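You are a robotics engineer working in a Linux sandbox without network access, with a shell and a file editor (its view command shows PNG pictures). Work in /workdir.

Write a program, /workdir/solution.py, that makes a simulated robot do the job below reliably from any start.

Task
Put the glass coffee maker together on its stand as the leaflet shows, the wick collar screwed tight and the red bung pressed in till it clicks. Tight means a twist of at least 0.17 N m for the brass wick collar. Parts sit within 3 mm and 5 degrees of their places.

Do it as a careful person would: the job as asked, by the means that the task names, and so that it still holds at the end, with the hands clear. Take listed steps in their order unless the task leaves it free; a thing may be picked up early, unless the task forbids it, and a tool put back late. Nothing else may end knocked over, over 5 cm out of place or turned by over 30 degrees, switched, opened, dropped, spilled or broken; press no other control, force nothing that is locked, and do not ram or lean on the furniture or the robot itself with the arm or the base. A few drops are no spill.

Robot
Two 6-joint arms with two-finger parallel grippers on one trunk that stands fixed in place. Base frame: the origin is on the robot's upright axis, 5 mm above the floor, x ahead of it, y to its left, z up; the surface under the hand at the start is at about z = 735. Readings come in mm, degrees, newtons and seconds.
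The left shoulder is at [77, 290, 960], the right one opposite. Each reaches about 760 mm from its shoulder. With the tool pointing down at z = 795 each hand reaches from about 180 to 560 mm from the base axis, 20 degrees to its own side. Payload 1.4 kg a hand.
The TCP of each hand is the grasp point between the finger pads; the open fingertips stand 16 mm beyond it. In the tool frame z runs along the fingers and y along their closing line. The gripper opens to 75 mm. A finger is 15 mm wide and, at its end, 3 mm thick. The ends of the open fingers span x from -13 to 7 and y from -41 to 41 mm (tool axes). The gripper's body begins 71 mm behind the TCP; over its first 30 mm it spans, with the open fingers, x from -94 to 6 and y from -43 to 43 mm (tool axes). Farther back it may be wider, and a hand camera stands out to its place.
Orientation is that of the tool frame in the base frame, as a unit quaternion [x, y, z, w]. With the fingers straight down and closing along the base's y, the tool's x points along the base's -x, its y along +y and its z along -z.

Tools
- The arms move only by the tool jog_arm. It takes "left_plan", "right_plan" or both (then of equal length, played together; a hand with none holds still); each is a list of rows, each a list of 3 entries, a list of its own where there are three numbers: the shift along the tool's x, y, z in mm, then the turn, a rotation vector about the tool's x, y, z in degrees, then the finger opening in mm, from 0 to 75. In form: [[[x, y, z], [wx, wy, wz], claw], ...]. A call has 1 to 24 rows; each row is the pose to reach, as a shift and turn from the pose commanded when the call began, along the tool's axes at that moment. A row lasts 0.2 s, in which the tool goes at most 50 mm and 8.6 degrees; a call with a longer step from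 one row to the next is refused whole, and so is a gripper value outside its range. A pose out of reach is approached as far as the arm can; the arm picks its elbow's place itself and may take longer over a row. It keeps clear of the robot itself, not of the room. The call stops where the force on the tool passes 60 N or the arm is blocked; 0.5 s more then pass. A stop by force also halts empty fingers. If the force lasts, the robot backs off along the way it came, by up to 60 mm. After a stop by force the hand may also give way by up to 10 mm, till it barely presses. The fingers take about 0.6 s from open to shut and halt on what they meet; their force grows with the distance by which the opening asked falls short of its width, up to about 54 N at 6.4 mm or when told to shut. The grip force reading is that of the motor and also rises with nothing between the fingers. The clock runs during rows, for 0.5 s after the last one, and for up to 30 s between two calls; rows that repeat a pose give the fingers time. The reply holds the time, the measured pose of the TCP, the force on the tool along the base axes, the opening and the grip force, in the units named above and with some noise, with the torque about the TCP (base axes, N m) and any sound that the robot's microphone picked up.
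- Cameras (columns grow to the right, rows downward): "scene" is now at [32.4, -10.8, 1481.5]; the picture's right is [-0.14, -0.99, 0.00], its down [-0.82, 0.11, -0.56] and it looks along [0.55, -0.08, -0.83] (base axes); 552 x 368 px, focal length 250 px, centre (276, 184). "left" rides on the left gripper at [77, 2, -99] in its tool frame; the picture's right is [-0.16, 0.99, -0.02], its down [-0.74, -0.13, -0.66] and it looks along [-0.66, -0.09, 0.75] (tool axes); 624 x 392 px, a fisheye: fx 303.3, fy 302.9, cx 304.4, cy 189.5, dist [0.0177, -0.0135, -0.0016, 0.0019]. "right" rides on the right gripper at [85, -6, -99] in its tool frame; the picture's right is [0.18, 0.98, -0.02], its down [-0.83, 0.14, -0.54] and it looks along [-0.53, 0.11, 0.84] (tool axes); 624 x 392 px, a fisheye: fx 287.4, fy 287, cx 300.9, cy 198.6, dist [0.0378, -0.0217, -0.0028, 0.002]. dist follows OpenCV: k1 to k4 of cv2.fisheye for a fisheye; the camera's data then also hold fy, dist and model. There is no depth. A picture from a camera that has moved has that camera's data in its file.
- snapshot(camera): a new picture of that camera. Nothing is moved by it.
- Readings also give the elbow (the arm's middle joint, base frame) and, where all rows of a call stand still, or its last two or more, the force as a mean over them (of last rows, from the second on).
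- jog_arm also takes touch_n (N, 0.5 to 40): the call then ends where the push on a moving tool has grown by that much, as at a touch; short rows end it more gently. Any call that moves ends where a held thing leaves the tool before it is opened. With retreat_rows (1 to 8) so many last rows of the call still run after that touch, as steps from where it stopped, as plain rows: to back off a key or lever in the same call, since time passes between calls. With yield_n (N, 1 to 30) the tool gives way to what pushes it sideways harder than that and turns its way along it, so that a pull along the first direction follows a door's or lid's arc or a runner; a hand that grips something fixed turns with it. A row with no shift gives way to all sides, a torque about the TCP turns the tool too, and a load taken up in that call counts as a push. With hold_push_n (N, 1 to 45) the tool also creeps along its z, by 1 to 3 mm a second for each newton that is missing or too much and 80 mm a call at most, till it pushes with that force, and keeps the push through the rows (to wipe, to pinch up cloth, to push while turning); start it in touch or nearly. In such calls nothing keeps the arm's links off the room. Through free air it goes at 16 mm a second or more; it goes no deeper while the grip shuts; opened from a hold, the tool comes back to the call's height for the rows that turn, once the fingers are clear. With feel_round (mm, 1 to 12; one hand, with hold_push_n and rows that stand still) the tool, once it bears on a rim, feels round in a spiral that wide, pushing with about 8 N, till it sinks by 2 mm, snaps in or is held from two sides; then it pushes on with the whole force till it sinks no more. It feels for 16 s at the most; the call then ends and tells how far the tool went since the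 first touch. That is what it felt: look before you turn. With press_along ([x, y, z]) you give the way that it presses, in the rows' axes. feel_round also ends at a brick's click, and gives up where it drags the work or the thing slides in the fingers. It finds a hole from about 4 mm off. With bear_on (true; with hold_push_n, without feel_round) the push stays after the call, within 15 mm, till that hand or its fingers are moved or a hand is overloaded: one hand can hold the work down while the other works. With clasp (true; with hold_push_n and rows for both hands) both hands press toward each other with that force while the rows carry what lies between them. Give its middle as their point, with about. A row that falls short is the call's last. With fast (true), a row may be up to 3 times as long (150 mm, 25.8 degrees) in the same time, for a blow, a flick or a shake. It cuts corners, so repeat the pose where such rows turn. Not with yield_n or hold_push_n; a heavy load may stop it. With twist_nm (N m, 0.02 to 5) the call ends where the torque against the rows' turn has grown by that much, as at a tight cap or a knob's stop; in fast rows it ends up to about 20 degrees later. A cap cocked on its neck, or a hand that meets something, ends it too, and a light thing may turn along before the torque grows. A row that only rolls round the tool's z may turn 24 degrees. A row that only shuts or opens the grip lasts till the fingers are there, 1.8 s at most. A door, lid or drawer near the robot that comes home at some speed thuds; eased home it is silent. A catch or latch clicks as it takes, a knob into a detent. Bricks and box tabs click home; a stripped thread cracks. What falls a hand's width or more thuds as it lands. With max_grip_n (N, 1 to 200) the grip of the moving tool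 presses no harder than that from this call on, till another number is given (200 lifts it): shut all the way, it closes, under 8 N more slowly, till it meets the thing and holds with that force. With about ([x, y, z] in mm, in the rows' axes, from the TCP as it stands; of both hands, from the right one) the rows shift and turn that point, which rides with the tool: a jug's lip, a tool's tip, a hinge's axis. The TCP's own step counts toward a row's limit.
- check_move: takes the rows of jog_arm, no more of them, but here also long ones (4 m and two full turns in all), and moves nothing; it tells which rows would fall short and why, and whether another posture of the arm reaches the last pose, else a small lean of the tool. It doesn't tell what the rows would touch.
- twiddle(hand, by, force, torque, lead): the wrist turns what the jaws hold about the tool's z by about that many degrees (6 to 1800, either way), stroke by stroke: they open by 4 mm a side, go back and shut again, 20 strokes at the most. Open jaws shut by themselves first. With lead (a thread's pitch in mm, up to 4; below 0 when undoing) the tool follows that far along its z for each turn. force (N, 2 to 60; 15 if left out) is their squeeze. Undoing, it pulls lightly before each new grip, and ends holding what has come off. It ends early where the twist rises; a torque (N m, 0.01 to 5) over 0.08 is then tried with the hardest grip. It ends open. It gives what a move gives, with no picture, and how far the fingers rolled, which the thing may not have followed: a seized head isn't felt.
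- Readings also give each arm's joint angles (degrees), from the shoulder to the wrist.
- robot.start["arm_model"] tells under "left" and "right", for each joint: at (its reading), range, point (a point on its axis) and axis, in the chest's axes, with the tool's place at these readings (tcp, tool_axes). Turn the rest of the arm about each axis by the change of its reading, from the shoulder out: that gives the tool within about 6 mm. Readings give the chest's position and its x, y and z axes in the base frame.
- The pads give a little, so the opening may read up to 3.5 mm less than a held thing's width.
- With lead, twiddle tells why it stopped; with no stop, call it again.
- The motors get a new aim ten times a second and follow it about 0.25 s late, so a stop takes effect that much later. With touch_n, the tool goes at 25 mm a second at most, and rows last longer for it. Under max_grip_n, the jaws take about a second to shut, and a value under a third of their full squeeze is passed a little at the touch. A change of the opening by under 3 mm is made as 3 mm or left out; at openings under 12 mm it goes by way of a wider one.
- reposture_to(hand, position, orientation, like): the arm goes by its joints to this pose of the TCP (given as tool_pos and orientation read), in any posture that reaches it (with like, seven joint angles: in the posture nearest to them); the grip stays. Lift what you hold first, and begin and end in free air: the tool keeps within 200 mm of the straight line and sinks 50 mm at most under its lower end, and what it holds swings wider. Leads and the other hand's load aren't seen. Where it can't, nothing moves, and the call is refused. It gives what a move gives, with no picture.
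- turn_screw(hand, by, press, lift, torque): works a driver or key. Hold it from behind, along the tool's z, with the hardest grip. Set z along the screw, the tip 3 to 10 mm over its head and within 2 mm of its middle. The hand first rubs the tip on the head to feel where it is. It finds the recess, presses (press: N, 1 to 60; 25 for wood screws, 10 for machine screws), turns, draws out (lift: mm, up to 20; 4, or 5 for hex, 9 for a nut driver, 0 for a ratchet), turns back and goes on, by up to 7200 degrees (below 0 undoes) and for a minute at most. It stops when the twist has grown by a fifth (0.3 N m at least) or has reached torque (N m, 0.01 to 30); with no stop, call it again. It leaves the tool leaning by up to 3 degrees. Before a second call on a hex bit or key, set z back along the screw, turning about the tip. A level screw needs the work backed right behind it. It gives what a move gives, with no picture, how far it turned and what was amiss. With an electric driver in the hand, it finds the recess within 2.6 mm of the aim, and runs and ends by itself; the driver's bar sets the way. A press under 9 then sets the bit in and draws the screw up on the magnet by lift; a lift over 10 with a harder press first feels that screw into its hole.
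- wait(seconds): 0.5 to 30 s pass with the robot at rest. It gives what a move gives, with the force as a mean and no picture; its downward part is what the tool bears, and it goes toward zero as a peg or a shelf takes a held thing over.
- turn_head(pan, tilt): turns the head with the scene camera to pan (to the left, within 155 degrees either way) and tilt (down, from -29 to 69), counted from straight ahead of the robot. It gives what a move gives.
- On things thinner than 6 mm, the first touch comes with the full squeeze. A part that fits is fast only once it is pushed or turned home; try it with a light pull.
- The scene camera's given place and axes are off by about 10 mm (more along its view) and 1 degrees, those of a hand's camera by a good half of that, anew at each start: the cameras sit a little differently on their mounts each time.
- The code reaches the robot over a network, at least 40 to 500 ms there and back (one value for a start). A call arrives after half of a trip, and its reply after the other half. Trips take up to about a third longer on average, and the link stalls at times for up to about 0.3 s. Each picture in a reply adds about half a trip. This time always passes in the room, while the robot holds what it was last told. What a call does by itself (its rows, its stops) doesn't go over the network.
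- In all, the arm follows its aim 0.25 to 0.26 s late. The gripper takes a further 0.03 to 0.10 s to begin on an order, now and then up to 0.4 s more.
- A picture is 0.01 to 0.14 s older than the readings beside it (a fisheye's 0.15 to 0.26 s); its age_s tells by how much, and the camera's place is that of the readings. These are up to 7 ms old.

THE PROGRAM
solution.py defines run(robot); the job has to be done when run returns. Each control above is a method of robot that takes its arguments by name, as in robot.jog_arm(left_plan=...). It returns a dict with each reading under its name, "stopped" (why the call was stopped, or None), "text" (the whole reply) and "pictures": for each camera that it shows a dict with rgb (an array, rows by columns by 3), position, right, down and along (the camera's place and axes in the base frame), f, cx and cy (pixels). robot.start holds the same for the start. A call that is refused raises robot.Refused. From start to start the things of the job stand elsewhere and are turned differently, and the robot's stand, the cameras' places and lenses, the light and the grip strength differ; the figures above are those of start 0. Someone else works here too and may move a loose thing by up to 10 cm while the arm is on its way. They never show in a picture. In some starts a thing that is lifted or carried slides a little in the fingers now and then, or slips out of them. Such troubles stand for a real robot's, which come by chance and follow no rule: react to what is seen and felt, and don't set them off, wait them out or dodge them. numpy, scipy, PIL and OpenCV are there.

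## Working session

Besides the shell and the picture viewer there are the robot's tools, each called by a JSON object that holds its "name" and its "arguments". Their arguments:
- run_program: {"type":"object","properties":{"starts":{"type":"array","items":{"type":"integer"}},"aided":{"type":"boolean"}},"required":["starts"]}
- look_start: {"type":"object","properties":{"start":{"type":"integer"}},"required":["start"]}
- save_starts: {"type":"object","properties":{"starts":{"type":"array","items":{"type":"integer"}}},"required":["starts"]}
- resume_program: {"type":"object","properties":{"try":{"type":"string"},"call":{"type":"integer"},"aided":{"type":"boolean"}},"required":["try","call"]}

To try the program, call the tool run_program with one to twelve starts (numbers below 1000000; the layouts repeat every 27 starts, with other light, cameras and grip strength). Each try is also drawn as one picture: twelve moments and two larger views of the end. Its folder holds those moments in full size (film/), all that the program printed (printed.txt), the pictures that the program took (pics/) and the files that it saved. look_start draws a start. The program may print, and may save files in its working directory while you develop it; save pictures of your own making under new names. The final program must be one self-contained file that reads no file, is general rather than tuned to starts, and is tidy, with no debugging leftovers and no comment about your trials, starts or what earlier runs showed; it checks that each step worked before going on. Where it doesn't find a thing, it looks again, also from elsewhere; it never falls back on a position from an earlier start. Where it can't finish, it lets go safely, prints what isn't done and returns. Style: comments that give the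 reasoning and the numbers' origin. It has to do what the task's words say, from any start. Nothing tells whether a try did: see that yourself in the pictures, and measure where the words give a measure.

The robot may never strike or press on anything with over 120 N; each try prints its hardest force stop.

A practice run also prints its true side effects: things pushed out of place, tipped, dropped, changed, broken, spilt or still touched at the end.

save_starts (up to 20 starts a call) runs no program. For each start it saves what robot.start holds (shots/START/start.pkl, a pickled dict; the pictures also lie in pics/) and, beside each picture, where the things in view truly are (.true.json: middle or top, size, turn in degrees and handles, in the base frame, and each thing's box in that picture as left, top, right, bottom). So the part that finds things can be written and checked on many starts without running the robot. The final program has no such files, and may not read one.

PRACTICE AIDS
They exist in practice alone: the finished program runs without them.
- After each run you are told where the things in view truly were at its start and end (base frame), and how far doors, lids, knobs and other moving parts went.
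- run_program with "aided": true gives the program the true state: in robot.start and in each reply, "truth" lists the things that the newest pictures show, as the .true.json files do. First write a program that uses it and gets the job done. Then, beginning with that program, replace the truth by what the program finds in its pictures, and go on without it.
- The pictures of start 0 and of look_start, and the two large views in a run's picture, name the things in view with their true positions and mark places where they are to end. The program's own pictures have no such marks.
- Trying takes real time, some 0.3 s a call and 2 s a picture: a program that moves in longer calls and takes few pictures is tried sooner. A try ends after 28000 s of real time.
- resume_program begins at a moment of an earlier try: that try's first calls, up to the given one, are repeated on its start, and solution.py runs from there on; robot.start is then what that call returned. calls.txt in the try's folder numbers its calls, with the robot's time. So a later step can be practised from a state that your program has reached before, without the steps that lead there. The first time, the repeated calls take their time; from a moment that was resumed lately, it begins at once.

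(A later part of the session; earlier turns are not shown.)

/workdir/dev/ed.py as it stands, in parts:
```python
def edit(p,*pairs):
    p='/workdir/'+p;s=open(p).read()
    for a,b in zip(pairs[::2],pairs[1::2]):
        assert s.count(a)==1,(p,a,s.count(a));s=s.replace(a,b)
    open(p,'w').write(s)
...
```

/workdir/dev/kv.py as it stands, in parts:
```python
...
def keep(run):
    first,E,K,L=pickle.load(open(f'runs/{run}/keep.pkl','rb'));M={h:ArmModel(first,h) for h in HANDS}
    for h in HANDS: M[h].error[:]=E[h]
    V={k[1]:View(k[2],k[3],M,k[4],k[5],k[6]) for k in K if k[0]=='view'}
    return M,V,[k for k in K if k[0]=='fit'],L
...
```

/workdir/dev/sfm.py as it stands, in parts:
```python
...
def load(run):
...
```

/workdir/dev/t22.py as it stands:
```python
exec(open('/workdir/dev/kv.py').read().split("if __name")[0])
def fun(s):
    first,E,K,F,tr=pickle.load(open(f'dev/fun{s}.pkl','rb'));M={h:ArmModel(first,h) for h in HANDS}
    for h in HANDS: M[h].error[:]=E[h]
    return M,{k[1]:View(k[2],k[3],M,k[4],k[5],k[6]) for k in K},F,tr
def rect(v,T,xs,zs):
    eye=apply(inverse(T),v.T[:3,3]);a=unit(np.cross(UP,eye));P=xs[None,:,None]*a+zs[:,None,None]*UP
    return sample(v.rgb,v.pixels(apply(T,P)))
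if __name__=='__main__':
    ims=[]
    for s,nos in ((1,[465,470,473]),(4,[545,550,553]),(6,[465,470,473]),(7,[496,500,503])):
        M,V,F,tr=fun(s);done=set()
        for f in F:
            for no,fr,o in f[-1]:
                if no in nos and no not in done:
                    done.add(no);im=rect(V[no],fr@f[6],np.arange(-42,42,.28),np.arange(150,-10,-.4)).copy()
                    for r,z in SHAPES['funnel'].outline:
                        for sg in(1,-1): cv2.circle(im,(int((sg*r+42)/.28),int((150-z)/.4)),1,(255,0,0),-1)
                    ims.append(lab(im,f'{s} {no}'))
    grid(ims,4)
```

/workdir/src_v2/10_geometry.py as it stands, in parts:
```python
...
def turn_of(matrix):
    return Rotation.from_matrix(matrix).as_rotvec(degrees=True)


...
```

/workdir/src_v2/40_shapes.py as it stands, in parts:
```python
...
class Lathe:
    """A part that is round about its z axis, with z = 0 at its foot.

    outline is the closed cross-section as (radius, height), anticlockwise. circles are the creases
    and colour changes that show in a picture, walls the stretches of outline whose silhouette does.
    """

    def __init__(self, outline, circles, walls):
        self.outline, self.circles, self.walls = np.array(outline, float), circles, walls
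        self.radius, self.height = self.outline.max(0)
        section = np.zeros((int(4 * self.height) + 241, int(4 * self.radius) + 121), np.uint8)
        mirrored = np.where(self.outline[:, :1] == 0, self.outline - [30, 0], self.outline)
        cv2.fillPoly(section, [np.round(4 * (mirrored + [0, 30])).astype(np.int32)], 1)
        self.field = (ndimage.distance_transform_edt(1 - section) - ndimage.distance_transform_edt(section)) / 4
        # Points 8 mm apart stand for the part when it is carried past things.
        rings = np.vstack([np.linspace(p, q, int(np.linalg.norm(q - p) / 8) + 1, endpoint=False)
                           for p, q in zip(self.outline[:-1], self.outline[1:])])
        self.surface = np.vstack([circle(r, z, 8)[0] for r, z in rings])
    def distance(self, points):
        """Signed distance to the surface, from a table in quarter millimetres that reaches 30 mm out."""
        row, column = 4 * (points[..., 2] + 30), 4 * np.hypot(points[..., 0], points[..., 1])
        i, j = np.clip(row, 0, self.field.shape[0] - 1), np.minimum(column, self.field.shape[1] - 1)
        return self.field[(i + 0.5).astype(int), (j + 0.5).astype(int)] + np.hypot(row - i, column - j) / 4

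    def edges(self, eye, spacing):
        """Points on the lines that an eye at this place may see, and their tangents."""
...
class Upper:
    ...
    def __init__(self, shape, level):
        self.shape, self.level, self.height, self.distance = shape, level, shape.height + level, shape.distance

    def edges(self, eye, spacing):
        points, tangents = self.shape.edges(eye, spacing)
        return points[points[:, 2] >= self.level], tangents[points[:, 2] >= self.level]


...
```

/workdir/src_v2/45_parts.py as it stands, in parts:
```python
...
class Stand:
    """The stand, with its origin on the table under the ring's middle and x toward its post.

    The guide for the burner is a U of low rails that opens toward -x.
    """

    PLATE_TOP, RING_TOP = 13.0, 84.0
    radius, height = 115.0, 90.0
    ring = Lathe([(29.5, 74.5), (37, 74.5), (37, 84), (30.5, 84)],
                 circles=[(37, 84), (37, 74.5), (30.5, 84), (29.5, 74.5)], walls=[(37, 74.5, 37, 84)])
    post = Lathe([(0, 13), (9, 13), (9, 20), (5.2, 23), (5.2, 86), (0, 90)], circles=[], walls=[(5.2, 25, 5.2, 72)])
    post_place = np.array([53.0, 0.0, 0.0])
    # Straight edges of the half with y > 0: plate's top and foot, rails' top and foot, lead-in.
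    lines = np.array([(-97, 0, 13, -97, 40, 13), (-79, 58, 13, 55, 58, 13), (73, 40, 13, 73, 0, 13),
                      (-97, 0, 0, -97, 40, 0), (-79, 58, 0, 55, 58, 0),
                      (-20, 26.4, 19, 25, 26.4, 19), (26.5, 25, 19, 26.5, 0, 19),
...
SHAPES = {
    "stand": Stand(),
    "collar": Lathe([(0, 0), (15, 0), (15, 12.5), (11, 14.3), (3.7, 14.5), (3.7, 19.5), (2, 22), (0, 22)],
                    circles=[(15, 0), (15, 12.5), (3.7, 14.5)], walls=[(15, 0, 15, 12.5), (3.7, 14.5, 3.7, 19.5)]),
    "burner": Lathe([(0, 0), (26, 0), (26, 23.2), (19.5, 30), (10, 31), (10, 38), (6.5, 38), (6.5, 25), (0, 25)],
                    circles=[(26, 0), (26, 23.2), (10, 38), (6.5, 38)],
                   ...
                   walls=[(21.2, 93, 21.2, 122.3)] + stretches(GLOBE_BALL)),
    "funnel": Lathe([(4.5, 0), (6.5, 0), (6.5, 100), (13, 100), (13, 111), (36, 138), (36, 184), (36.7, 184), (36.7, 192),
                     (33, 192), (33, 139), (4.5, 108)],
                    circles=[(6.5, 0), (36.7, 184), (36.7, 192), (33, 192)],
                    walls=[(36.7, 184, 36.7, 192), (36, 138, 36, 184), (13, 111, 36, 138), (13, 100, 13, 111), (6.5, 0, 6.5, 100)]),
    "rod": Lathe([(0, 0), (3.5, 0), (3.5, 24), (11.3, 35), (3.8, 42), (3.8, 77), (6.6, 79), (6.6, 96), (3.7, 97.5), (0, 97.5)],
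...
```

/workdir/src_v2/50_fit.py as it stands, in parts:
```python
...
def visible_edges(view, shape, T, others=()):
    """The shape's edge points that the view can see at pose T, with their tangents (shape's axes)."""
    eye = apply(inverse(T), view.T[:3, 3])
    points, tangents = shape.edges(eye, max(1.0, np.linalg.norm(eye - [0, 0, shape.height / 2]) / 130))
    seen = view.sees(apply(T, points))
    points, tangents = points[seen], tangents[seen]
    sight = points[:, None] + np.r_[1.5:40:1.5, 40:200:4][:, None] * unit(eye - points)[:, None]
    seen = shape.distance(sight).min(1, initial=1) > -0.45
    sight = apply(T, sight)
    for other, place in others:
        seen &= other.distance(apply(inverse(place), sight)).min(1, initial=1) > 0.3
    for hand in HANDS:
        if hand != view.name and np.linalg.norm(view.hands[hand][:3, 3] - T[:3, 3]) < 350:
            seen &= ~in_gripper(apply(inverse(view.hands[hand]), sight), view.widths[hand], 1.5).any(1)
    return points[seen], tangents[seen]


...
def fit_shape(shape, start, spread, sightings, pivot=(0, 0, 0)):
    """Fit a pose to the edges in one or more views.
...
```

```bash
cd /workdir && cp -r src src_v3 && cat dev/ed.py && python3 - <<'E'
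exec(open('dev/ed.py').read())
edit('src/40_shapes.py','''and colour changes that show in a picture, walls the stretches of outline whose silhouette does.
    """

    def __init__(self, outline, circles, walls):
        self.outline, self.circles, self.walls = np.array(outline, float), circles, walls''','''and colour changes that show in a picture, walls the stretches of outline whose silhouette does.
    A clear part does not hide its own edges.
    """

    def __init__(self, outline, circles, walls, clear=False):
        self.outline, self.circles, self.walls, self.clear = np.array(outline, float), circles, walls, clear''',
'''        self.shape, self.level, self.height, self.distance = shape, level, shape.height + level, shape.distance''','''        self.shape, self.level, self.height = shape, level, shape.height + level
        self.distance, self.clear = shape.distance, shape.clear''',
'''    radius, height = 115.0, 90.0''','''    radius, height, clear = 115.0, 90.0, False''')
edit('src/50_fit.py','''    seen = shape.distance(sight).min(1, initial=1) > -0.45''','''    seen = (shape.distance(sight).min(1, initial=1) > -0.45) | shape.clear''')
edit('src/45_parts.py','''    "funnel": Lathe([(4.5, 0), (6.5, 0), (6.5, 100), (13, 100), (13, 111), (36, 138), (36, 184), (36.7, 184), (36.7, 192),
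                     (33, 192), (33, 139), (4.5, 108)],
                    circles=[(6.5, 0), (36.7, 184), (36.7, 192), (33, 192)],
                    walls=[(36.7, 184, 36.7, 192), (36, 138, 36, 184), (13, 111, 36, 138), (13, 100, 13, 111), (6.5, 0, 6.5, 100)]),''','''    "funnel": Lathe([(4.2, 0), (6, 0), (6, 100), (13, 100), (13, 111), (36, 138), (36, 184), (36.7, 184), (36.7, 192),
                     (33, 192), (33, 136), (4.2, 111)],
                    circles=[(6, 0), (13, 100), (36.7, 184), (36.7, 192), (33, 192)],
                    walls=[(36.7, 184, 36.7, 192), (36, 138, 36, 184), (13, 111, 36, 138), (13, 100, 13, 111), (6, 0, 6, 100),
                           (4.2, 0, 4.2, 100)], clear=True),''')
E
cat > dev/t25.py <<'E'
__name__='x';exec(open('/workdir/dev/t22.py').read())
sh=SHAPES['funnel'];w0=list(sh.walls)
ims=[]
for s in (1,4,5,6,7):
    M,V,F,tr=fun(s);print('==',s)
    for f in F[:11]:
        _,n,level,start,spread,pivot,T,S=f;o=''
        for var in (0,1,2):
            sh.walls=[w0[:-1],w0,w0+[(12,118.3,33,136)]][var]
            g=fit_shape(sh,start,spread,[(V[no],fr,[(SHAPES[a],b) for a,b in ot]) for no,fr,ot in S],pivot)
            o+=f' | {(g.T[:3,3]-start[:3,3]).round(1)} {turn_of(g.T[:3,:3]@start[:3,:3].T)[:2].round(1)} {g.share:.2f}'
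        print([x[0] for x in S],o)
E
python3 dev/t25.py
```

```text
def edit(p,*pairs):
    p='/workdir/'+p;s=open(p).read()
    for a,b in zip(pairs[::2],pairs[1::2]):
        assert s.count(a)==1,(p,a,s.count(a));s=s.replace(a,b)
    open(p,'w').write(s)
def cut(p,a,b,new):
    p='/workdir/'+p;s=open(p).read();i=s.index(a);j=s.index(b,i) if b else len(s);open(p,'w').write(s[:i]+new+s[j:])
== 1
[451]  | [ 2.7 -0.2  1. ] [0.1 0.3] 0.76 | [ 2.8 -0.3  1. ] [0.1 0.2] 0.66 | [ 2.8 -0.3  1. ] [0.1 0.2] 0.66
[455]  | [ 0.6 -2.1  0.7] [-0.5 -0.1] 0.72 | [ 0.6 -1.8  0.7] [-0.4 -0.2] 0.62 | [ 0.6 -1.8  0.7] [-0.4 -0.2] 0.62
[462]  | [-1.3  0.8  4.7] [-0.1 -2.4] 0.59 | [-1.7  1.9  5.2] [-0.2 -2.5] 0.54 | [-1.7  1.9  5.2] [-0.2 -2.5] 0.54
[462]  | [0.1 1.2 3.5] [-0.1 -2.1] 0.54 | [0.2 1.5 3.6] [-0.2 -2.2] 0.56 | [0.2 1.5 3.6] [-0.2 -2.2] 0.56
[465]  | [ 1.2  0.6 -1.4] [-0.   0.4] 0.60 | [ 1.3  0.9 -1.5] [-0.1  0.4] 0.58 | [ 1.3  0.9 -1.5] [-0.1  0.4] 0.58
[465]  | [ 1.9  0.  -1.9] [-0.   0.4] 0.60 | [ 1.5  0.9 -1.8] [-0.1  0.5] 0.59 | [ 1.5  0.9 -1.8] [-0.1  0.5] 0.59
[470, 473]  | [-1.   0.   3.6] [-0.  -0.5] 0.54 | [-0.2  0.6  3.4] [ 0.1 -0.9] 0.64 | [-0.2  0.6  3.4] [ 0.1 -0.9] 0.64
[479]  | [-0.5  0.1 -0. ] [-0.1 -0. ] 0.59 | [ 0.6  0.3 -0. ] [ 0.1 -0.4] 0.46 | [ 0.6  0.3 -0. ] [ 0.1 -0.4] 0.46
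[493]  | [1.6 0.5 2. ] [-0.3  0.4] 0.79 | [1.6 0.5 2. ] [-0.3  0.4] 0.79 | [1.6 0.5 2. ] [-0.3  0.4] 0.79
[493, 496, 499]  | [-2.3 -2.8  0.7] [-1.   0.9] 0.52 | [-2.3 -2.8  0.7] [-1.   0.9] 0.52 | [-2.3 -2.8  0.7] [-1.   0.9] 0.52
== 4
[529]  | [ 0.6 -0.5  0.8] [-0.1 -0.1] 0.67 | [ 0.7 -0.4  0.8] [-0.1 -0.1] 0.61 | [ 0.7 -0.4  0.8] [-0.1 -0.1] 0.61
[535]  | [ 0.9 -0.1  0.6] [-0.  -0.3] 0.63 | [0.7 0.1 0.5] [ 0.1 -0.2] 0.56 | [0.7 0.1 0.5] [ 0.1 -0.2] 0.56
[542]  | [ 0.7 -0.1 -1.4] [0.  0.5] 0.51 | [ 0.3  0.  -0.8] [0.  0.3] 0.46 | [ 0.3  0.  -0.8] [0.  0.3] 0.46
[542]  | [ 1.6  0.4 -2.7] [-0.  1.] 0.49 | [ 1.5  0.6 -2.5] [-0.1  0.9] 0.48 | [ 1.5  0.6 -2.5] [-0.1  0.9] 0.48
[545]  | [ 1.4  0.2 -1.9] [-0.   0.6] 0.52 | [ 1.3  0.6 -1.9] [-0.   0.6] 0.51 | [ 1.3  0.6 -1.9] [-0.   0.6] 0.51
[545]  | [ 4.3 -0.6 -5.9] [0.1 1.8] 0.62 | [ 4.1 -0.6 -5.6] [0.1 1.7] 0.58 | [ 4.1 -0.6 -5.6] [0.1 1.7] 0.58
[550, 553]  | [-1.7 -0.1  6.7] [0.2 0.3] 0.50 | [1.1 1.4 6.5] [ 0.8 -0.8] 0.41 | [1.1 1.4 6.5] [ 0.8 -0.8] 0.41
[559]  | [ 0.2 -0.2  0.2] [-0.3  0. ] 0.63 | [ 2.  -0.6  0.3] [-0.4 -0.7] 0.51 | [ 2.  -0.6  0.3] [-0.4 -0.7] 0.51
[564]  | [-0.3 -0.  -0.3] [0.1 0.1] 0.81 | [-0.5 -0.3 -0.2] [-0.   0.2] 0.45 | [-0.5 -0.3 -0.2] [-0.   0.2] 0.45
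[578]  | [-0.1 -0.9  2.3] [-0.6  0.2] 0.75 | [-0.2 -0.8  2.2] [-0.6  0.2] 0.73 | [-0.2 -0.8  2.2] [-0.6  0.2] 0.73
[578, 581, 584]  | [-3.2 -7.1  1.1] [-2.6  1. ] 0.52 | [-3.2 -7.1  1.1] [-2.6  1. ] 0.52 | [-3.2 -7.1  1.1] [-2.6  1. ] 0.52
== 5
[475]  | [ 3.1 -0.8  0.9] [-0.1  0. ] 0.68 | [ 2.7 -1.3  1. ] [-0.3  0.3] 0.59 | [ 2.7 -1.3  1. ] [-0.3  0.3] 0.59
[480]  | [ 1.6 -1.7  0.7] [-0.4 -0.8] 0.69 | [ 1.6 -1.6  0.7] [-0.4 -0.8] 0.57 | [ 1.6 -1.6  0.7] [-0.4 -0.8] 0.57
[486]  | [-0.3  0.6  0.6] [-0.1 -0.3] 0.60 | [-0.5  1.1  1. ] [-0.1 -0.4] 0.64 | [-0.5  1.1  1. ] [-0.1 -0.4] 0.64
[486]  | [-0.9  0.5  1.4] [-0.1 -0.5] 0.62 | [-0.9  1.1  1.5] [-0.1 -0.6] 0.64 | [-0.9  1.1  1.5] [-0.1 -0.6] 0.64
[489]  | [ 0.7  0.5 -1.1] [-0.1  0.4] 0.59 | [ 0.5  0.8 -0.8] [-0.1  0.3] 0.59 | [ 0.5  0.8 -0.8] [-0.1  0.3] 0.59
[489]  | [ 4.3 -0.  -5.9] [0.  1.9] 0.62 | [-2.2  0.3  2.4] [-0.  -0.7] 0.57 | [-2.2  0.3  2.4] [-0.  -0.7] 0.57
[493, 496]  | [-4.9 -0.6  2.6] [-0.3 -0.3] 0.31 | [-5.9 -3.1  2.7] [-1.1  0.3] 0.37 | [-5.9 -3.1  2.7] [-1.1  0.3] 0.37
[501]  | [-0.  -0.3  1.1] [-0.6 -0. ] 0.50 | [-0.5 -0.2  0.8] [-0.4  0.1] 0.40 | [-0.5 -0.2  0.8] [-0.4  0.1] 0.40
[515]  | [ 2.3 -0.9  0.9] [-0.1 -0.5] 0.32 | [-0.5 -0.3  0.6] [-0.  -0.3] 0.24 | [-0.5 -0.3  0.6] [-0.  -0.3] 0.24
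[515]  | [ 3.3 -1.9  0.1] [0.1 2.9] 0.44 | [-3.8 -1.4 18.6] [-0.  -5.3] 0.41 | [-3.8 -1.4 18.6] [-0.  -5.3] 0.41
[519, 522]  | [-5.  -2.   2.1] [ 0.1 -0.3] 0.46 | [ 0.2 -4.3  1.6] [-0.1  0.1] 0.23 | [ 0.2 -4.3  1.6] [-0.1  0.1] 0.23
== 6
[451]  | [ 2.1 -0.1  0.3] [ 0. -0.] 0.70 | [ 2.  -0.   0.3] [ 0.1 -0. ] 0.61 | [ 2.  -0.   0.3] [ 0.1 -0. ] 0.61
[454]  | [1.  0.3 0.6] [ 0.  -0.4] 0.65 | [1.3 0.1 0.6] [-0.1 -0.5] 0.56 | [1.3 0.1 0.6] [-0.1 -0.5] 0.56
[462]  | [-1.1  0.1  5.3] [ 0.  -2.6] 0.53 | [-0.7  0.4  4.9] [-0.  -2.4] 0.51 | [-0.7  0.4  4.9] [-0.  -2.4] 0.51
[462]  | [ 0.5 -0.5  3.6] [ 0.1 -2.1] 0.60 | [-0.6 -0.4  5. ] [ 0.1 -2.5] 0.53 | [-0.6 -0.4  5. ] [ 0.1 -2.5] 0.53
[465]  | [-0.4 -0.3  0.7] [ 0.  -0.3] 0.60 | [-0.8  0.6  1. ] [-0.1 -0.3] 0.59 | [-0.8  0.6  1. ] [-0.1 -0.3] 0.59
[465]  | [-0.5 -0.3  0.8] [ 0.1 -0.3] 0.59 | [ 0.7 -1.9 -0.5] [0.3 0.1] 0.55 | [ 0.7 -1.9 -0.5] [0.3 0.1] 0.55
[470, 473]  | [ 0.1 -0.6  5.8] [ 0.5 -0. ] 0.59 | [ 0.5 -2.3  5.9] [-0.1 -0.2] 0.51 | [ 0.5 -2.3  5.9] [-0.1 -0.2] 0.51
[481]  | [ 0.3 -0.  -0.2] [ 0.1 -0.2] 0.68 | [ 0.5 -0.3 -0.2] [ 0.  -0.3] 0.57 | [ 0.5 -0.3 -0.2] [ 0.  -0.3] 0.57
[495]  | [0.7 0.5 1.9] [-0.4 -0. ] 0.71 | [0.7 0.5 1.9] [-0.4 -0. ] 0.71 | [0.7 0.5 1.9] [-0.4 -0. ] 0.71
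[495, 498, 501]  | [-2.  -3.3  1.2] [-1.6  0.8] 0.58 | [-2.  -3.3  1.2] [-1.6  0.8] 0.58 | [-2.  -3.3  1.2] [-1.6  0.8] 0.58
== 7
[481]  | [ 1.2 -1.2  1.1] [-0.1 -0.2] 0.71 | [ 1.3 -1.1  1.1] [-0.1 -0.2] 0.60 | [ 1.3 -1.1  1.1] [-0.1 -0.2] 0.60
[486]  | [ 1.4 -1.   0.5] [-0.5 -0.2] 0.73 | [ 1.6 -0.9  0.5] [-0.4 -0.3] 0.63 | [ 1.6 -0.9  0.5] [-0.4 -0.3] 0.63
[493]  | [-2.3  1.2  7.9] [-0.2 -3.7] 0.57 | [-2.   1.4  7.7] [-0.2 -3.6] 0.59 | [-2.   1.4  7.7] [-0.2 -3.6] 0.59
[493]  | [-0.3  1.5  5.8] [-0.2 -3.1] 0.62 | [-1.8  1.6  7.8] [-0.2 -3.7] 0.63 | [-1.8  1.6  7.8] [-0.2 -3.7] 0.63
[496]  | [ 1.  -0.1 -1. ] [0.  0.3] 0.57 | [ 0.8 -0.7 -0.9] [0.1 0.2] 0.56 | [ 0.8 -0.7 -0.9] [0.1 0.2] 0.56
[496]  | [ 2.1  0.2 -2.6] [-0.   0.8] 0.61 | [ 1.4 -0.6 -1.6] [0.1 0.5] 0.56 | [ 1.4 -0.6 -1.6] [0.1 0.5] 0.56
[500, 503]  | [-0.8  0.3  0.4] [ 0.  -0.3] 0.49 | [ 0.4  0.1 -0.1] [-0.1 -1.1] 0.62 | [ 0.4  0.1 -0.1] [-0.1 -1.1] 0.62
[509]  | [-0.4 -0.3  1. ] [-0.5  0.5] 0.53 | [-0.6 -0.6  1.3] [-0.7  0.6] 0.46 | [-0.6 -0.6  1.3] [-0.7  0.6] 0.46
[515]  | [-0.3 -0.7  2.8] [-1.5  0.3] 0.75 | [ 0.  -0.5  0.6] [-0.4 -0. ] 0.41 | [ 0.  -0.5  0.6] [-0.4 -0. ] 0.41
[521]  | [-0.8 -2.9 -8.5] [ 0.5 -0.2] 0.30 | [-2.6 -1.2  3.9] [-0.4  0.6] 0.57 | [-2.6 -1.2  3.9] [-0.4  0.6] 0.57
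[527]  | [ 0.1 -0.1 -0.3] [0.  0.2] 0.67 | [ 0.1 -0.5 -0.2] [-0.1  0.1] 0.53 | [ 0.1 -0.5 -0.2] [-0.1  0.1] 0.53Traceback (most recent call last):
  File "<stdin>", line 2, in <module>
  File "<string>", line 4, in edit
AssertionError: ('/workdir/src/40_shapes.py', '    radius, height = 115.0, 90.0', 0)
```

```bash
cd /workdir && python3 - <<'E' && python3 dev/t25.py
exec(open('dev/ed.py').read())
edit('src/40_shapes.py','''and colour changes that show in a picture, walls the stretches of outline whose silhouette does.
    """

    def __init__(self, outline, circles, walls):
        self.outline, self.circles, self.walls = np.array(outline, float), circles, walls''','''and colour changes that show in a picture, walls the stretches of outline whose silhouette does.
    A clear part does not hide its own edges.
    """

    def __init__(self, outline, circles, walls, clear=False):
        self.outline, self.circles, self.walls, self.clear = np.array(outline, float), circles, walls, clear''',
'''        self.shape, self.level, self.height, self.distance = shape, level, shape.height + level, shape.distance''','''        self.shape, self.level, self.height = shape, level, shape.height + level
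        self.distance, self.clear = shape.distance, shape.clear''')
edit('src/50_fit.py','''    seen = shape.distance(sight).min(1, initial=1) > -0.45''','''    seen = (shape.distance(sight).min(1, initial=1) > -0.45) | shape.clear''')
edit('src/45_parts.py','''    radius, height = 115.0, 90.0''','''    radius, height, clear = 115.0, 90.0, False''','''    "funnel": Lathe([(4.5, 0), (6.5, 0), (6.5, 100), (13, 100), (13, 111), (36, 138), (36, 184), (36.7, 184), (36.7, 192),
                     (33, 192), (33, 139), (4.5, 108)],
                    circles=[(6.5, 0), (36.7, 184), (36.7, 192), (33, 192)],
                    walls=[(36.7, 184, 36.7, 192), (36, 138, 36, 184), (13, 111, 36, 138), (13, 100, 13, 111), (6.5, 0, 6.5, 100)]),''','''    "funnel": Lathe([(4.2, 0), (6, 0), (6, 100), (13, 100), (13, 111), (36, 138), (36, 184), (36.7, 184), (36.7, 192),
                     (33, 192), (33, 136), (4.2, 111)],
                    circles=[(6, 0), (13, 100), (36.7, 184), (36.7, 192), (33, 192)],
                    walls=[(36.7, 184, 36.7, 192), (36, 138, 36, 184), (13, 111, 36, 138), (13, 100, 13, 111), (6, 0, 6, 100),
                           (4.2, 0, 4.2, 100)], clear=True),''')
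E
```

```text
== 1
[451]  | [ 1.5 -0.3  0.6] [-0.   0.4] 0.41 | [1.5 0.2 0.5] [0.1 0.3] 0.39 | [1.4 0.1 0.5] [0.1 0.3] 0.39
[455]  | [-1.  -1.9  0.6] [-0.5  0.5] 0.40 | [-0.9 -2.2  0.6] [-0.6  0.5] 0.39 | [-1.3 -1.5  0.3] [-0.4  0.5] 0.37
[462]  | [-0.5  1.8  3.8] [-0.2 -2.1] 0.39 | [-0.6  1.6  3.8] [-0.2 -2.1] 0.35 | [-0.7  1.7  3.8] [-0.2 -2.1] 0.37
[462]  | [1.  1.8 3.4] [-0.2 -2.4] 0.45 | [1.  1.8 3.4] [-0.2 -2.4] 0.43 | [1.  1.7 3.6] [-0.2 -2.5] 0.42
[465]  | [ 1.3  0.1 -1.4] [-0.   0.4] 0.49 | [ 1.4  0.1 -1.4] [-0.   0.4] 0.48 | [ 1.4  0.1 -1.4] [0.  0.4] 0.47
[465]  | [ 2.2 -0.  -1.5] [-0.   0.1] 0.52 | [ 1.8 -0.  -1.5] [0.  0.3] 0.51 | [ 2.3  0.1 -1.6] [-0.   0.2] 0.48
[470, 473]  | [-0.7  0.6 -0.3] [ 0.1 -0.5] 0.53 | [-0.3  0.5 -0.3] [ 0.1 -0.7] 0.40 | [-0.3  0.5 -0.3] [ 0.1 -0.7] 0.39
[479]  | [-1.  -0.3 -0.1] [-0.1  0.2] 0.55 | [-1.1 -0.3 -0.2] [-0.1  0.3] 0.46 | [-1.2 -0.2 -0.3] [-0.   0.3] 0.47
[493]  | [1.2 0.6 1.9] [-0.3  0.4] 0.63 | [1.9 0.6 1.9] [-0.2 -0. ] 0.64 | [1.  0.6 1.8] [-0.2  0.4] 0.62
[493, 496, 499]  | [-0.2  0.3  1.1] [0.1 0.2] 0.45 | [-0.3  0.3  1.1] [0.1 0.2] 0.44 | [0.  0.3 1.1] [0.1 0.1] 0.42
== 4
[529]  | [-1.1 -1.   0.3] [-0.3  0.2] 0.39 | [-0.7 -0.6  0.5] [-0.1  0.2] 0.37 | [-0.7 -0.8  0.5] [-0.2  0.2] 0.37
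[535]  | [-1.8 -0.8 -0.6] [-0.3  0.2] 0.41 | [-1.9 -0.6 -0.5] [-0.2  0.3] 0.38 | [-2.2 -0.7 -0.4] [-0.3  0.4] 0.38
[542]  | [ 1.9 -0.  -2.5] [0.  0.8] 0.36 | [ 2.  -0.1 -2.5] [0.  0.8] 0.35 | [ 1.6 -0.2 -2.4] [0.  0.8] 0.35
[542]  | [ 2.8 -0.2 -2.7] [0.  0.6] 0.39 | [ 2.7 -0.3 -2.4] [0.  0.5] 0.37 | [ 2.6 -0.4 -2.5] [0.1 0.5] 0.35
[545]  | [ 2.1  0.2 -2.1] [-0.   0.5] 0.41 | [ 2.   0.1 -2. ] [-0.   0.5] 0.42 | [ 1.8  0.  -2.1] [-0.   0.6] 0.40
[545]  | [ 2.2  0.1 -2.1] [-0.   0.5] 0.43 | [ 2.2  0.1 -2.1] [-0.   0.4] 0.43 | [ 2.2  0.1 -2. ] [-0.   0.4] 0.39
[550, 553]  | [1.9 1.7 2. ] [ 0.4 -1.3] 0.56 | [1.8 1.8 1.7] [ 0.5 -1.2] 0.42 | [1.9 1.8 2. ] [ 0.6 -1.4] 0.41
[559]  | [ 1.5 -0.3  0.3] [-0.2 -0.5] 0.65 | [ 1.5 -0.4  0.3] [-0.3 -0.5] 0.47 | [ 1.5 -0.4  0.2] [-0.2 -0.5] 0.45
[564]  | [-0.4 -0.5 -0.4] [-0.2  0.2] 0.65 | [-0.4 -0.5 -0.4] [-0.2  0.2] 0.47 | [-0.5 -0.5 -0.5] [-0.1  0.3] 0.44
[578]  | [-0.4 -0.6  2.2] [-0.4  0.2] 0.48 | [-1.3 -1.   1.8] [-0.3  0.3] 0.49 | [-0.5 -0.4  2.2] [-0.3  0.3] 0.47
[578, 581, 584]  | [-0.6  1.4 -0.6] [-0.2 -0.8] 0.34 | [-0.6  1.4 -0.6] [-0.2 -0.8] 0.34 | [-0.8  1.9 -0.7] [-0.2 -0.9] 0.32
== 5
[475]  | [-0.3  0.3 -0.2] [0.1 0.5] 0.39 | [ 0.6 -0.   0.3] [0.1 0.6] 0.33 | [ 1.2 -0.5  0.7] [0.  0.8] 0.36
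[480]  | [-3.6  0.5 -1.2] [0.2 0.3] 0.44 | [-3.5  0.4 -1.3] [0.2 0.2] 0.41 | [-3.5  0.4 -1.2] [0.2 0.2] 0.39
[486]  | [ 2.4  1.5 -3.3] [-0.2  1. ] 0.43 | [ 2.8  1.1 -3.4] [-0.1  1. ] 0.45 | [ 3.2  1.1 -3.4] [-0.1  0.9] 0.48
[486]  | [ 3.5  1.3 -3.6] [-0.1  0.9] 0.48 | [ 3.5  1.3 -3.8] [-0.2  1. ] 0.50 | [ 3.6  1.2 -3.6] [-0.1  0.9] 0.46
[489]  | [ 3.2  0.2 -4.5] [-0.   1.5] 0.50 | [ 3.5  0.2 -4.7] [-0.   1.5] 0.53 | [ 3.6  0.2 -4.7] [-0.   1.5] 0.51
[489]  | [ 3.6  0.3 -4.9] [-0.   1.6] 0.51 | [ 3.8  0.2 -4.8] [-0.   1.5] 0.54 | [ 3.9  0.1 -4.6] [0.  1.4] 0.51
[493, 496]  | [-5.6 -2.6 -1.7] [-0.7  0.4] 0.40 | [-6.  -2.9 -1.7] [-0.9  0.4] 0.35 | [-5.7 -2.5 -1.6] [-0.6  0.6] 0.29
[501]  | [-0.1 -0.6  1.3] [-0.9  0.2] 0.53 | [-0.1 -0.7  1.2] [-0.8  0.2] 0.41 | [ 0.3 -0.2  0.3] [-0.  -0.2] 0.35
[515]  | [-0.8 -1.5  2.7] [ 0.1 -1.2] 0.22 | [-1.1 -1.4  2.6] [ 0.1 -1. ] 0.23 | [-1.3 -1.3  3.8] [ 0.  -1.5] 0.23
[515]  | [ 6.7  1.7 -1. ] [-0.2  1.2] 0.24 | [ 1.4 -1.3  5.2] [0.1 0.9] 0.33 | [ 1.7 -1.1  5.6] [-0.   0.5] 0.36
[519, 522]  | [-0.  -3.3  1.5] [0.2 0.2] 0.22 | [-10.8   5.1  -1.8] [-0.5  2.1] 0.20 | [-11.8   3.8  -1.3] [-0.3  2.4] 0.20
== 6
[451]  | [ 0.6 -0.3 -0.1] [-0.1  0.2] 0.39 | [ 0.3 -0.4 -0.2] [-0.1  0.2] 0.38 | [ 0.4 -0.3 -0.1] [-0.1  0.3] 0.37
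[454]  | [-2.1 -0.5 -0.5] [-0.3  0.2] 0.43 | [-2.  -0.4 -0.4] [-0.2  0.2] 0.40 | [-2.1 -0.4 -0.5] [-0.3  0.2] 0.39
[462]  | [-1.7 -0.4  6.1] [ 0.  -2.8] 0.41 | [-1.5 -0.4  6. ] [ 0.1 -2.8] 0.41 | [-2.  -0.4  6.3] [ 0.1 -2.8] 0.39
[462]  | [-0.7 -0.4  5.7] [ 0.1 -2.9] 0.45 | [-1.  -0.5  5.8] [ 0.1 -2.9] 0.42 | [-0.8 -0.4  5.7] [ 0.1 -2.9] 0.42
[465]  | [-0.1 -0.5  0.9] [ 0.1 -0.5] 0.45 | [-0.1 -0.6  0.9] [ 0.1 -0.5] 0.48 | [-0.  -0.5  0.9] [ 0.1 -0.5] 0.45
[465]  | [ 0.  -0.4  1. ] [ 0.  -0.6] 0.43 | [-0.  -0.6  1. ] [ 0.1 -0.5] 0.46 | [-0.  -0.5  1. ] [ 0.1 -0.5] 0.45
[470, 473]  | [ 1.3 -2.3  0.3] [-0.4 -0.5] 0.62 | [ 1.3 -0.5  0.2] [ 0.3 -0.6] 0.45 | [ 1.3 -0.5  0.2] [ 0.3 -0.5] 0.43
[481]  | [ 0.8 -0.2 -0.2] [ 0.1 -0.4] 0.61 | [ 0.8 -0.1 -0.2] [ 0.1 -0.4] 0.47 | [ 0.8 -0.3 -0.4] [ 0.  -0.4] 0.45
[495]  | [-0.7  0.4  1.6] [-0.2  0.3] 0.52 | [-0.7  0.4  1.6] [-0.2  0.2] 0.53 | [-0.6  0.4  1.6] [-0.2  0.2] 0.52
[495, 498, 501]  | [-0.9 -0.6  1.3] [-0.4  0.2] 0.39 | [-1.1 -0.7  1.3] [-0.4  0.3] 0.39 | [-1.1 -1.2  1.2] [-0.5  0.2] 0.39
== 7
[481]  | [-0.7 -1.4  0.6] [-0.3  0.2] 0.41 | [-0.8 -1.3  0.5] [-0.3  0.1] 0.39 | [-0.6 -1.3  0.6] [-0.2  0.2] 0.38
[486]  | [-2.4  0.8 -0.8] [0.  0.5] 0.44 | [-2.4  0.7 -0.7] [0.  0.6] 0.42 | [-2.4  0.8 -0.8] [0.1 0.5] 0.40
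[493]  | [-0.5  1.6  5.6] [-0.2 -3. ] 0.40 | [-2.5  1.1  8. ] [-0.2 -3.7] 0.39 | [-2.6  1.1  7.9] [-0.2 -3.6] 0.38
[493]  | [-1.1  1.5  7.3] [-0.2 -3.7] 0.48 | [-1.2  1.5  7.3] [-0.2 -3.7] 0.45 | [-1.2  1.4  7.3] [-0.2 -3.7] 0.43
[496]  | [0.4 0.  0. ] [-0.  -0.1] 0.51 | [ 0.4  0.1 -0. ] [-0.  -0.1] 0.52 | [ 0.5  0.1 -0. ] [-0.  -0.1] 0.49
[496]  | [ 0.4  0.  -0. ] [-0.  -0.1] 0.51 | [ 0.5  0.1 -0. ] [-0.  -0.1] 0.52 | [ 0.5  0.1 -0. ] [-0.  -0.2] 0.50
[500, 503]  | [-0.1  0.3  0.2] [ 0.2 -0.3] 0.60 | [-0.1  0.4 -0.2] [ 0.2 -0.4] 0.43 | [-0.1  0.   0.3] [ 0.1 -0.4] 0.39
[509]  | [-0.9  0.2  1.3] [-0.4  0.8] 0.73 | [-0.9  0.3  1.3] [-0.4  0.8] 0.54 | [-0.9  0.2  1.3] [-0.4  0.8] 0.52
[515]  | [-0.2  0.   0.3] [0.1 0.3] 0.70 | [-0.2  0.1  0.3] [0.1 0.3] 0.50 | [-0.1  0.1  0.3] [0.2 0.3] 0.50
[521]  | [-2.5  0.5 -0.8] [0.  0.8] 0.75 | [-2.5  0.4 -0.8] [0.  0.8] 0.53 | [-2.5  0.4 -0.8] [0.2 0.8] 0.52
[527]  | [ 0.2 -0.2 -0.4] [0.  0.1] 0.64 | [ 0.2 -0.2 -0.4] [0.  0.2] 0.49 | [ 0.1 -0.1 -0.6] [0.2 0.3] 0.46
```

```bash
cd /workdir && cp src_v3/40_shapes.py src_v3/50_fit.py src/ && python3 - <<'E'
exec(open('dev/ed.py').read())
edit('src/45_parts.py','''    radius, height, clear = 115.0, 90.0, False''','''    radius, height = 115.0, 90.0''',''', (6, 0, 6, 100),
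                           (4.2, 0, 4.2, 100)], clear=True),''',''', (6, 0, 6, 100)]),''','(33, 136), (4.2, 111)]','(33, 139), (4.2, 108)]')
edit('dev/t25.py','for var in (0,1,2):','for var in (0,1):','[w0[:-1],w0,w0+[(12,118.3,33,136)]][var]','w0;spread=list(spread);spread[2]=min(spread[2],1.5) if var and len(S)>1 else spread[2]','F[:11]','F[4:11]')
E
python3 dev/t25.py
```

```text
== 1
[465]  | [ 1.3  0.1 -1.4] [0.  0.4] 0.58 | [ 1.3  0.1 -1.4] [0.  0.4] 0.58
[465]  | [ 2.7  0.1 -2.1] [-0.   0.3] 0.59 | [ 2.7  0.1 -2.1] [-0.   0.3] 0.59
[470, 473]  | [-0.7  0.7 -0.3] [ 0.2 -0.5] 0.60 | [-0.7  0.7 -0.2] [ 0.2 -0.5] 0.61
[479]  | [-1.  -0.3  0. ] [-0.2  0.2] 0.60 | [-1.  -0.3  0. ] [-0.2  0.2] 0.60
[493]  | [1.6 0.5 2. ] [-0.3  0.4] 0.79 | [1.6 0.5 2. ] [-0.3  0.4] 0.79
[493, 496, 499]  | [-2.3 -2.8  0.7] [-1.   0.9] 0.52 | [-2.1 -3.   0.7] [-1.1  0.9] 0.51
== 4
[545]  | [ 0.2  0.4 -0.5] [-0.   0.1] 0.51 | [ 0.2  0.4 -0.5] [-0.   0.1] 0.51
[545]  | [ 3.1 -0.2 -4.1] [0.  1.2] 0.57 | [ 3.1 -0.2 -4.1] [0.  1.2] 0.57
[550, 553]  | [1.8 1.6 2.1] [ 0.3 -1.2] 0.56 | [1.9 1.7 1.7] [ 0.4 -1.4] 0.60
[559]  | [ 1.5 -0.3  0.4] [-0.2 -0.5] 0.68 | [ 1.5 -0.3  0.4] [-0.2 -0.5] 0.68
[564]  | [-0.4 -0.4 -0.4] [-0.1  0.2] 0.68 | [-0.4 -0.4 -0.4] [-0.1  0.2] 0.68
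[578]  | [-1.1 -1.1  1.8] [-0.4  0.3] 0.70 | [-1.1 -1.1  1.8] [-0.4  0.3] 0.70
[578, 581, 584]  | [-3.3 -7.   1.1] [-2.5  1. ] 0.52 | [-3.1 -7.1  1.1] [-2.6  1. ] 0.51
== 5
[489]  | [ 0.8  0.1 -1.3] [-0.   0.4] 0.60 | [ 0.8  0.1 -1.3] [-0.   0.4] 0.60
[489]  | [ 4.3  0.2 -5.6] [-0.   1.8] 0.64 | [ 4.3  0.2 -5.6] [-0.   1.8] 0.64
[493, 496]  | [-5.7 -2.5 -1.7] [-0.7  0.3] 0.48 | [-5.9 -2.4 -1.6] [-0.4  0.9] 0.48
[501]  | [-0.1 -0.6  1.2] [-0.8  0.2] 0.55 | [-0.1 -0.6  1.2] [-0.8  0.2] 0.55
[515]  | [ 0.1 -0.8  2.3] [-0.1 -0.9] 0.33 | [ 0.1 -0.8  2.3] [-0.1 -0.9] 0.33
[515]  | [ 2.8 -1.3  0.9] [0.1 2.6] 0.39 | [ 2.8 -1.3  0.9] [0.1 2.6] 0.39
[519, 522]  | [-0.3 -4.4  1.7] [-0.2  0.2] 0.22 | [-0.6 -5.2  1.2] [-0.5  0.5] 0.20
== 6
[465]  | [ 0.7 -0.9 -0.6] [0.1 0.1] 0.57 | [ 0.7 -0.9 -0.6] [0.1 0.1] 0.57
[465]  | [ 0.7 -0.8 -0.6] [0.1 0.1] 0.59 | [ 0.7 -0.8 -0.6] [0.1 0.1] 0.59
[470, 473]  | [ 1.2 -2.2  0.4] [-0.4 -0.5] 0.62 | [ 1.2 -2.2  0.3] [-0.4 -0.5] 0.62
[481]  | [ 0.8  0.  -0.1] [ 0.1 -0.4] 0.64 | [ 0.8  0.  -0.1] [ 0.1 -0.4] 0.64
[495]  | [0.1 0.2 1.8] [-0.4  0.1] 0.71 | [0.1 0.2 1.8] [-0.4  0.1] 0.71
[495, 498, 501]  | [-1.8 -3.2  1.1] [-1.5  0.7] 0.54 | [-1.8 -3.4  1.1] [-1.6  0.7] 0.56
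== 7
[496]  | [ 1.2 -0.1 -1.3] [0.  0.4] 0.57 | [ 1.2 -0.1 -1.3] [0.  0.4] 0.57
[496]  | [ 1.3 -0.  -1.4] [0.  0.4] 0.59 | [ 1.3 -0.  -1.4] [0.  0.4] 0.59
[500, 503]  | [-0.2  0.2  0.6] [ 0.2 -0.2] 0.60 | [-0.2  0.1 -0.2] [ 0.1 -0.3] 0.62
[509]  | [-0.9  0.2  1.6] [-0.3  0.8] 0.73 | [-0.9  0.2  1.6] [-0.3  0.8] 0.73
[515]  | [-0.2  0.   0.4] [0.  0.3] 0.70 | [-0.2  0.   0.4] [0.  0.3] 0.70
[521]  | [-2.5  0.4 -0.7] [0.  0.8] 0.75 | [-2.5  0.4 -0.7] [0.  0.8] 0.75
[527]  | [ 0.2 -0.2 -0.3] [0.  0.2] 0.68 | [ 0.2 -0.2 -0.3] [0.  0.2] 0.68
```

```bash
cd /workdir && cat dev/t15.py; for s in 0 2 3; do echo == $s; grep -n "   ! \|TROUBLE" runs/031_start$s/dbg.txt | cut -c1-260 | head -12; done
```

```text
exec(open('/workdir/dev/kv.py').read().split("if __name__")[0])
for run in sys.argv[1:]:
    first,E,K,L=pickle.load(open(f'runs/{run}/keep.pkl','rb'));r,S,H=rig_of(f'runs/{run}/state_step0.pkl');last=None
    for i,(n,k,rep) in enumerate(L):
        for key,v in rep.items():
            if 'out of reach' in key:
                h=key.split()[0];r.reply=rep
                for x in HANDS: r.motors[x]=r.models[x].read_joints(rep)
                if last is not None and np.abs(last-r.motors[h]).max()<3: continue
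                last=r.motors[h];T,piv,_=r.models[h].true_chain(last);c,rad=arm_balls(r.models[h],T,piv);P=apply(T,gripper_points(round(r.width(h))))
                print(run,i+1,h,v[v.index('meet')+5:],'q',last.round(),'other',r.motors[OTHER[h]].round(),'\n    tcp',T[:3,3].round(),'cam',c[0].round(),'wrist',piv[3].round(),'otcp',r.tool(OTHER[h])[:3,3].round(),'gap %.0f %.0f'%(r.arm_gap(OTHER[h],c,rad),r.arm_gap(OTHER[h],P,0)),'trunk %.0f %.0f'%((np.hypot(*c[:,:2].T)-rad).min(),np.hypot(*P[:,:2].T).min()))
== 0
39:   ! 117 {'left hand out of reach, approached as far as the arm can': 'row 12 (row 12: the arm would meet the other arm; short by 14.0 mm and 2.0 degrees)'}
40:TROUBLE 117 Trouble('the left arm did not get through') travel < visit < tour < search < check < review < put < workplace < start_collar < screw_collar
114:   ! 185 {'left hand out of reach, approached as far as the arm can': "row 6 (row 6: the arm would meet the robot's body; short by 11.0 mm and 0.0 degrees)"}
115:TROUBLE 185 Trouble('the left arm did not get through') travel < bring < put < workplace < start_collar < screw_collar
133:   ! 186 {'left hand out of reach, approached as far as the arm can': "row 1 (row 1: the arm would meet the robot's body; short by 6.0 mm and 0.0 degrees)"}
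134:TROUBLE 186 Trouble('the left arm did not get through') travel < bring < put < workplace < start_collar < screw_collar
152:   ! 187 {'left hand out of reach, approached as far as the arm can': "row 1 (row 1: the arm would meet the robot's body; short by 6.0 mm and 0.0 degrees)"}
153:TROUBLE 187 Trouble('the left arm did not get through') travel < bring < put < workplace < start_collar < screw_collar
171:   ! 188 {'left hand out of reach, approached as far as the arm can': "row 1 (row 1: the arm would meet the robot's body; short by 6.0 mm and 0.0 degrees)"}
172:TROUBLE 188 Trouble('the left arm did not get through') travel < bring < put < workplace < start_collar < screw_collar
== 2
35:TROUBLE 137 Trouble('the burner was moved') start_collar < screw_collar
61:   ! 148 {'right hand out of reach, approached as far as the arm can': 'row 3 (row 3: the arm would meet the other arm; short by 13.0 mm and 5.0 degrees)'}
62:TROUBLE 148 Trouble('the right arm did not get through') travel < visit < watch < enter < insert < start_collar < screw_collar
113:   ! 187 {'right hand out of reach, approached as far as the arm can': 'row 3 (row 3: the arm would meet the other arm; short by 11.0 mm and 5.0 degrees)'}
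114:TROUBLE 187 Trouble('the right arm did not get through') travel < visit < watch < enter < insert < start_collar < screw_collar
165:   ! 226 {'right hand out of reach, approached as far as the arm can': 'row 3 (row 3: the arm would meet the other arm; short by 10.0 mm and 4.0 degrees)'}
166:TROUBLE 226 Trouble('the right arm did not get through') travel < visit < watch < enter < insert < start_collar < screw_collar
217:   ! 267 {'right hand out of reach, approached as far as the arm can': 'row 3 (row 3: the arm would meet the other arm; short by 9.0 mm and 4.0 degrees)'}
218:TROUBLE 267 Trouble('the right arm did not get through') travel < visit < watch < enter < insert < start_collar < screw_collar
== 3
38:   ! 99 {'right hand out of reach, approached as far as the arm can': "row 16 (row 16: the arm would meet the robot's body; short by 6.0 mm and 3.0 degrees)"}
39:TROUBLE 99 Trouble('the right arm did not get through') travel < visit < watch < enter < insert < start_collar < screw_collar
64:   ! 110 {'right hand out of reach, approached as far as the arm can': "row 17 (row 17: the arm would meet the robot's body; short by 7.0 mm and 3.0 degrees)"}
65:TROUBLE 110 Trouble('the right arm did not get through') travel < visit < watch < enter < insert < start_collar < screw_collar
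132:TROUBLE 177 Trouble('the left arm did not get through') travel < visit < watch < check < pick < fetch < start_collar < screw_collar
147:TROUBLE 178 Trouble('the left arm did not get through') travel < rest < fetch < start_collar < screw_collar
162:TROUBLE 179 Trouble('the left arm did not get through') travel < rest < fetch < start_collar < screw_collar
174:TROUBLE 180 Trouble('the left arm did not get through') travel < rest < withdraw
186:TROUBLE 181 Trouble('the left arm did not get through') travel < rest < withdraw
198:TROUBLE 182 Trouble('the left arm did not get through') travel < rest < withdraw
210:TROUBLE 183 Trouble('the left arm did not get through') travel < rest < withdraw
222:TROUBLE 184 Trouble('the left arm did not get through') travel < rest < withdraw
```

```bash
cd /workdir && python3 dev/t15.py 031_start0 031_start2 031_start3; sed -n 120,133p runs/031_start3/dbg.txt | cut -c1-200; python3 - <<'E'
exec(open('/workdir/dev/kv.py').read().split("if __name")[0])
first,E,K,L=pickle.load(open('runs/031_start3/keep.pkl','rb'))
for i in range(172,180):
    n,k,p=L[i];print(i+1,n,[len(v) if isinstance(v,list) else v for v in k.values()],p.get('left_joint angles'),p.get('left_tool_pos'),p.get('stopped'),p.get('left_force'))
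print(L[176][2]['text'][:900])
print(first['arm_model']['left']['range'])
E
```

```text
031_start0 117 left the other arm; short by 14.0 mm and 2.0 degrees) q [ 26.  -3.  88.  76. 108.  41.] other [ 57.  44.  88.  13.  72. -16.] 
    tcp [ 339.  190. 1063.] cam [ 219.  144. 1125.] wrist [ 284.  189. 1301.] otcp [321. 173. 812.] gap 80 47 trunk 246 332
031_start0 185 left the robot's body; short by 11.0 mm and 0.0 degrees) q [ -5.  -4. 156.   3.  89.  -1.] other [-43. -13. 106.  74.  67. -51.] 
    tcp [292. 314. 794.] cam [166. 301. 861.] wrist [ 233.  310. 1031.] otcp [ 250. -448. 1020.] gap 475 624 trunk 256 364
031_start2 148 right the other arm; short by 13.0 mm and 5.0 degrees) q [  6.   2. 132.  48.  43. -87.] other [54. 46. 81. 51. 90. -2.] 
    tcp [ 279. -188.  875.] cam [ 294. -330.  880.] wrist [ 299. -276. 1096.] otcp [295. -26. 804.] gap 102 44 trunk 261 280
031_start3 99 right the robot's body; short by 6.0 mm and 3.0 degrees) q [ 56. -14. 163. -31.  88.  -4.] other [ 37.  34. 102.  46.  91.   2.] 
    tcp [246. -31. 884.] cam [ 178. -164.  853.] wrist [ 134. -191. 1031.] otcp [327.  93. 800.] gap 162 81 trunk 181 165
031_start3 110 right the robot's body; short by 7.0 mm and 3.0 degrees) q [ 56.  -3. 163. -45.  88.  -2.] other [ 37.  34. 102.  46.  91.   3.] 
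    tcp [253. -14. 868.] cam [ 184. -145.  831.] wrist [ 140. -181. 1007.] otcp [327.  93. 798.] gap 151 65 trunk 180 168
153 249s >release left
158 255s >check burner left
     fit burner   [158] d [-0.5  0.3 -0.1] rot [-0. -0.  0.] share 0.68 n 259
158 255s >fetch collar [332.  198.3 768.9]
159 259s >pick collar Plan(score=34.0, hand='left', pitch=0)
161 267s >review left [331.3  -5.8 736.1] {'globe'}
161 267s >close_on left collar -48.44522569661585
     fit collar   [163] d [ 1.6  3.5 -0.3] rot [-0. -0. -0.] share 0.50 n 123
     fit collar   [166] d [ 0.9 -1.4 -0.3] rot [-0. -0.  0.] share 0.60 n 145
   closed False 0.0 | true [327.0, 9.0] foot 737.0 tilt 31
175 285s >check collar left
175 285s >watch left
TROUBLE 177 Trouble('the left arm did not get through') travel < visit < watch < check < pick < fetch < start_collar < screw_collar
      truth stand  [422.0, -28.0, 785.0] yaw -108.0 tilt 0 [740.0, 830.0]
173 jog_arm [4, 200] [45.3, 52.5, 0.0, 76.0, 55.6, 93.5, 1.3] [346.1, 23.8, 778.9] None [-10.4, 15.3, 41.1]
174 jog_arm [4] [47.6, 52.2, 0.0, 76.6, 55.3, 91.6, 2.2] [329.3, 9.3, 778.4] None [-16.1, 10.3, 41.6]
175 jog_arm [7] [47.2, 52.4, 0.0, 74.4, 58.2, 90.0, 1.3] [328.8, 8.4, 787.0] None [-11.3, 8.5, 22.6]
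176 jog_arm [4] [48.0, 52.2, 0.0, 74.3, 58.6, 88.2, 1.2] [320.6, 1.7, 789.1] None [-12.8, 4.8, 24.1]
177 jog_arm [13] [53.3, 43.2, 0.0, 95.3, 36.0, 109.8, 80.2] [325.6, -30.5, 764.1] None [1.3, -3.1, -2.4]
178 jog_arm [23] [-43.7, -5.4, 0.0, 107.2, 61.6, 66.4, -50.3] [293.6, 473.6, 993.4] None [4.6, 0.8, 1.2]
179 jog_arm [1] [-43.5, -6.1, 0.0, 107.5, 61.3, 66.4, -50.2] [293.7, 472.8, 995.1] None [0.6, 0.4, 0.7]
180 jog_arm [1] [-43.5, -6.1, 0.0, 107.5, 61.3, 66.4, -50.2] [293.6, 472.8, 995.1] None [0.9, 0.1, 0.4]
time_s: 289.9
left_tool_pos: [325.6, -30.5, 764.1]
left_orientation: [-0.237, 0.955, 0.025, 0.176]
left_force: [1.3, -3.1, -2.4]
left_wrist_torque: [-0.08, 0.03, -0.05]
left_width: 74.9
left_grasp_force: 0.1
left_joint angles: [53.3, 43.2, 0.0, 95.3, 36.0, 109.8, 80.2]
left_elbow: [180.1, 138.9, 1152.0]
right_tool_pos: [251.5, -439.0, 1022.7]
right_orientation: [-0.084, 0.972, 0.039, 0.217]
right_force: [0.9, 1.3, -0.5]
right_wrist_torque: [-0.06, 0.0, -0.02]
right_width: 74.9
right_grasp_force: 0.0
right_joint angles: [-43.1, -14.1, 0.0, 107.1, 72.9, 68.6, -50.2]
right_elbow: [28.0, -270.0, 1216.0]
left joints allow a turn about the tool's z of: [210.0, -30.0]
chest position: [0.1, -0.3, 960.1]
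chest axes: [[1.0, 0.0, 0.0], [0.0, 1.0, 0.0], [0.0, 0.0, 1.0]]
head pan, tilt: [-6.1, 57.1]
[[-148.0, 173.0], [-88.0, 118.0], [0.0, 0.0], [2.0, 175.0], [-88.0, 88.0], [2.0, 178.0], [-118.0, 118.0]]
```

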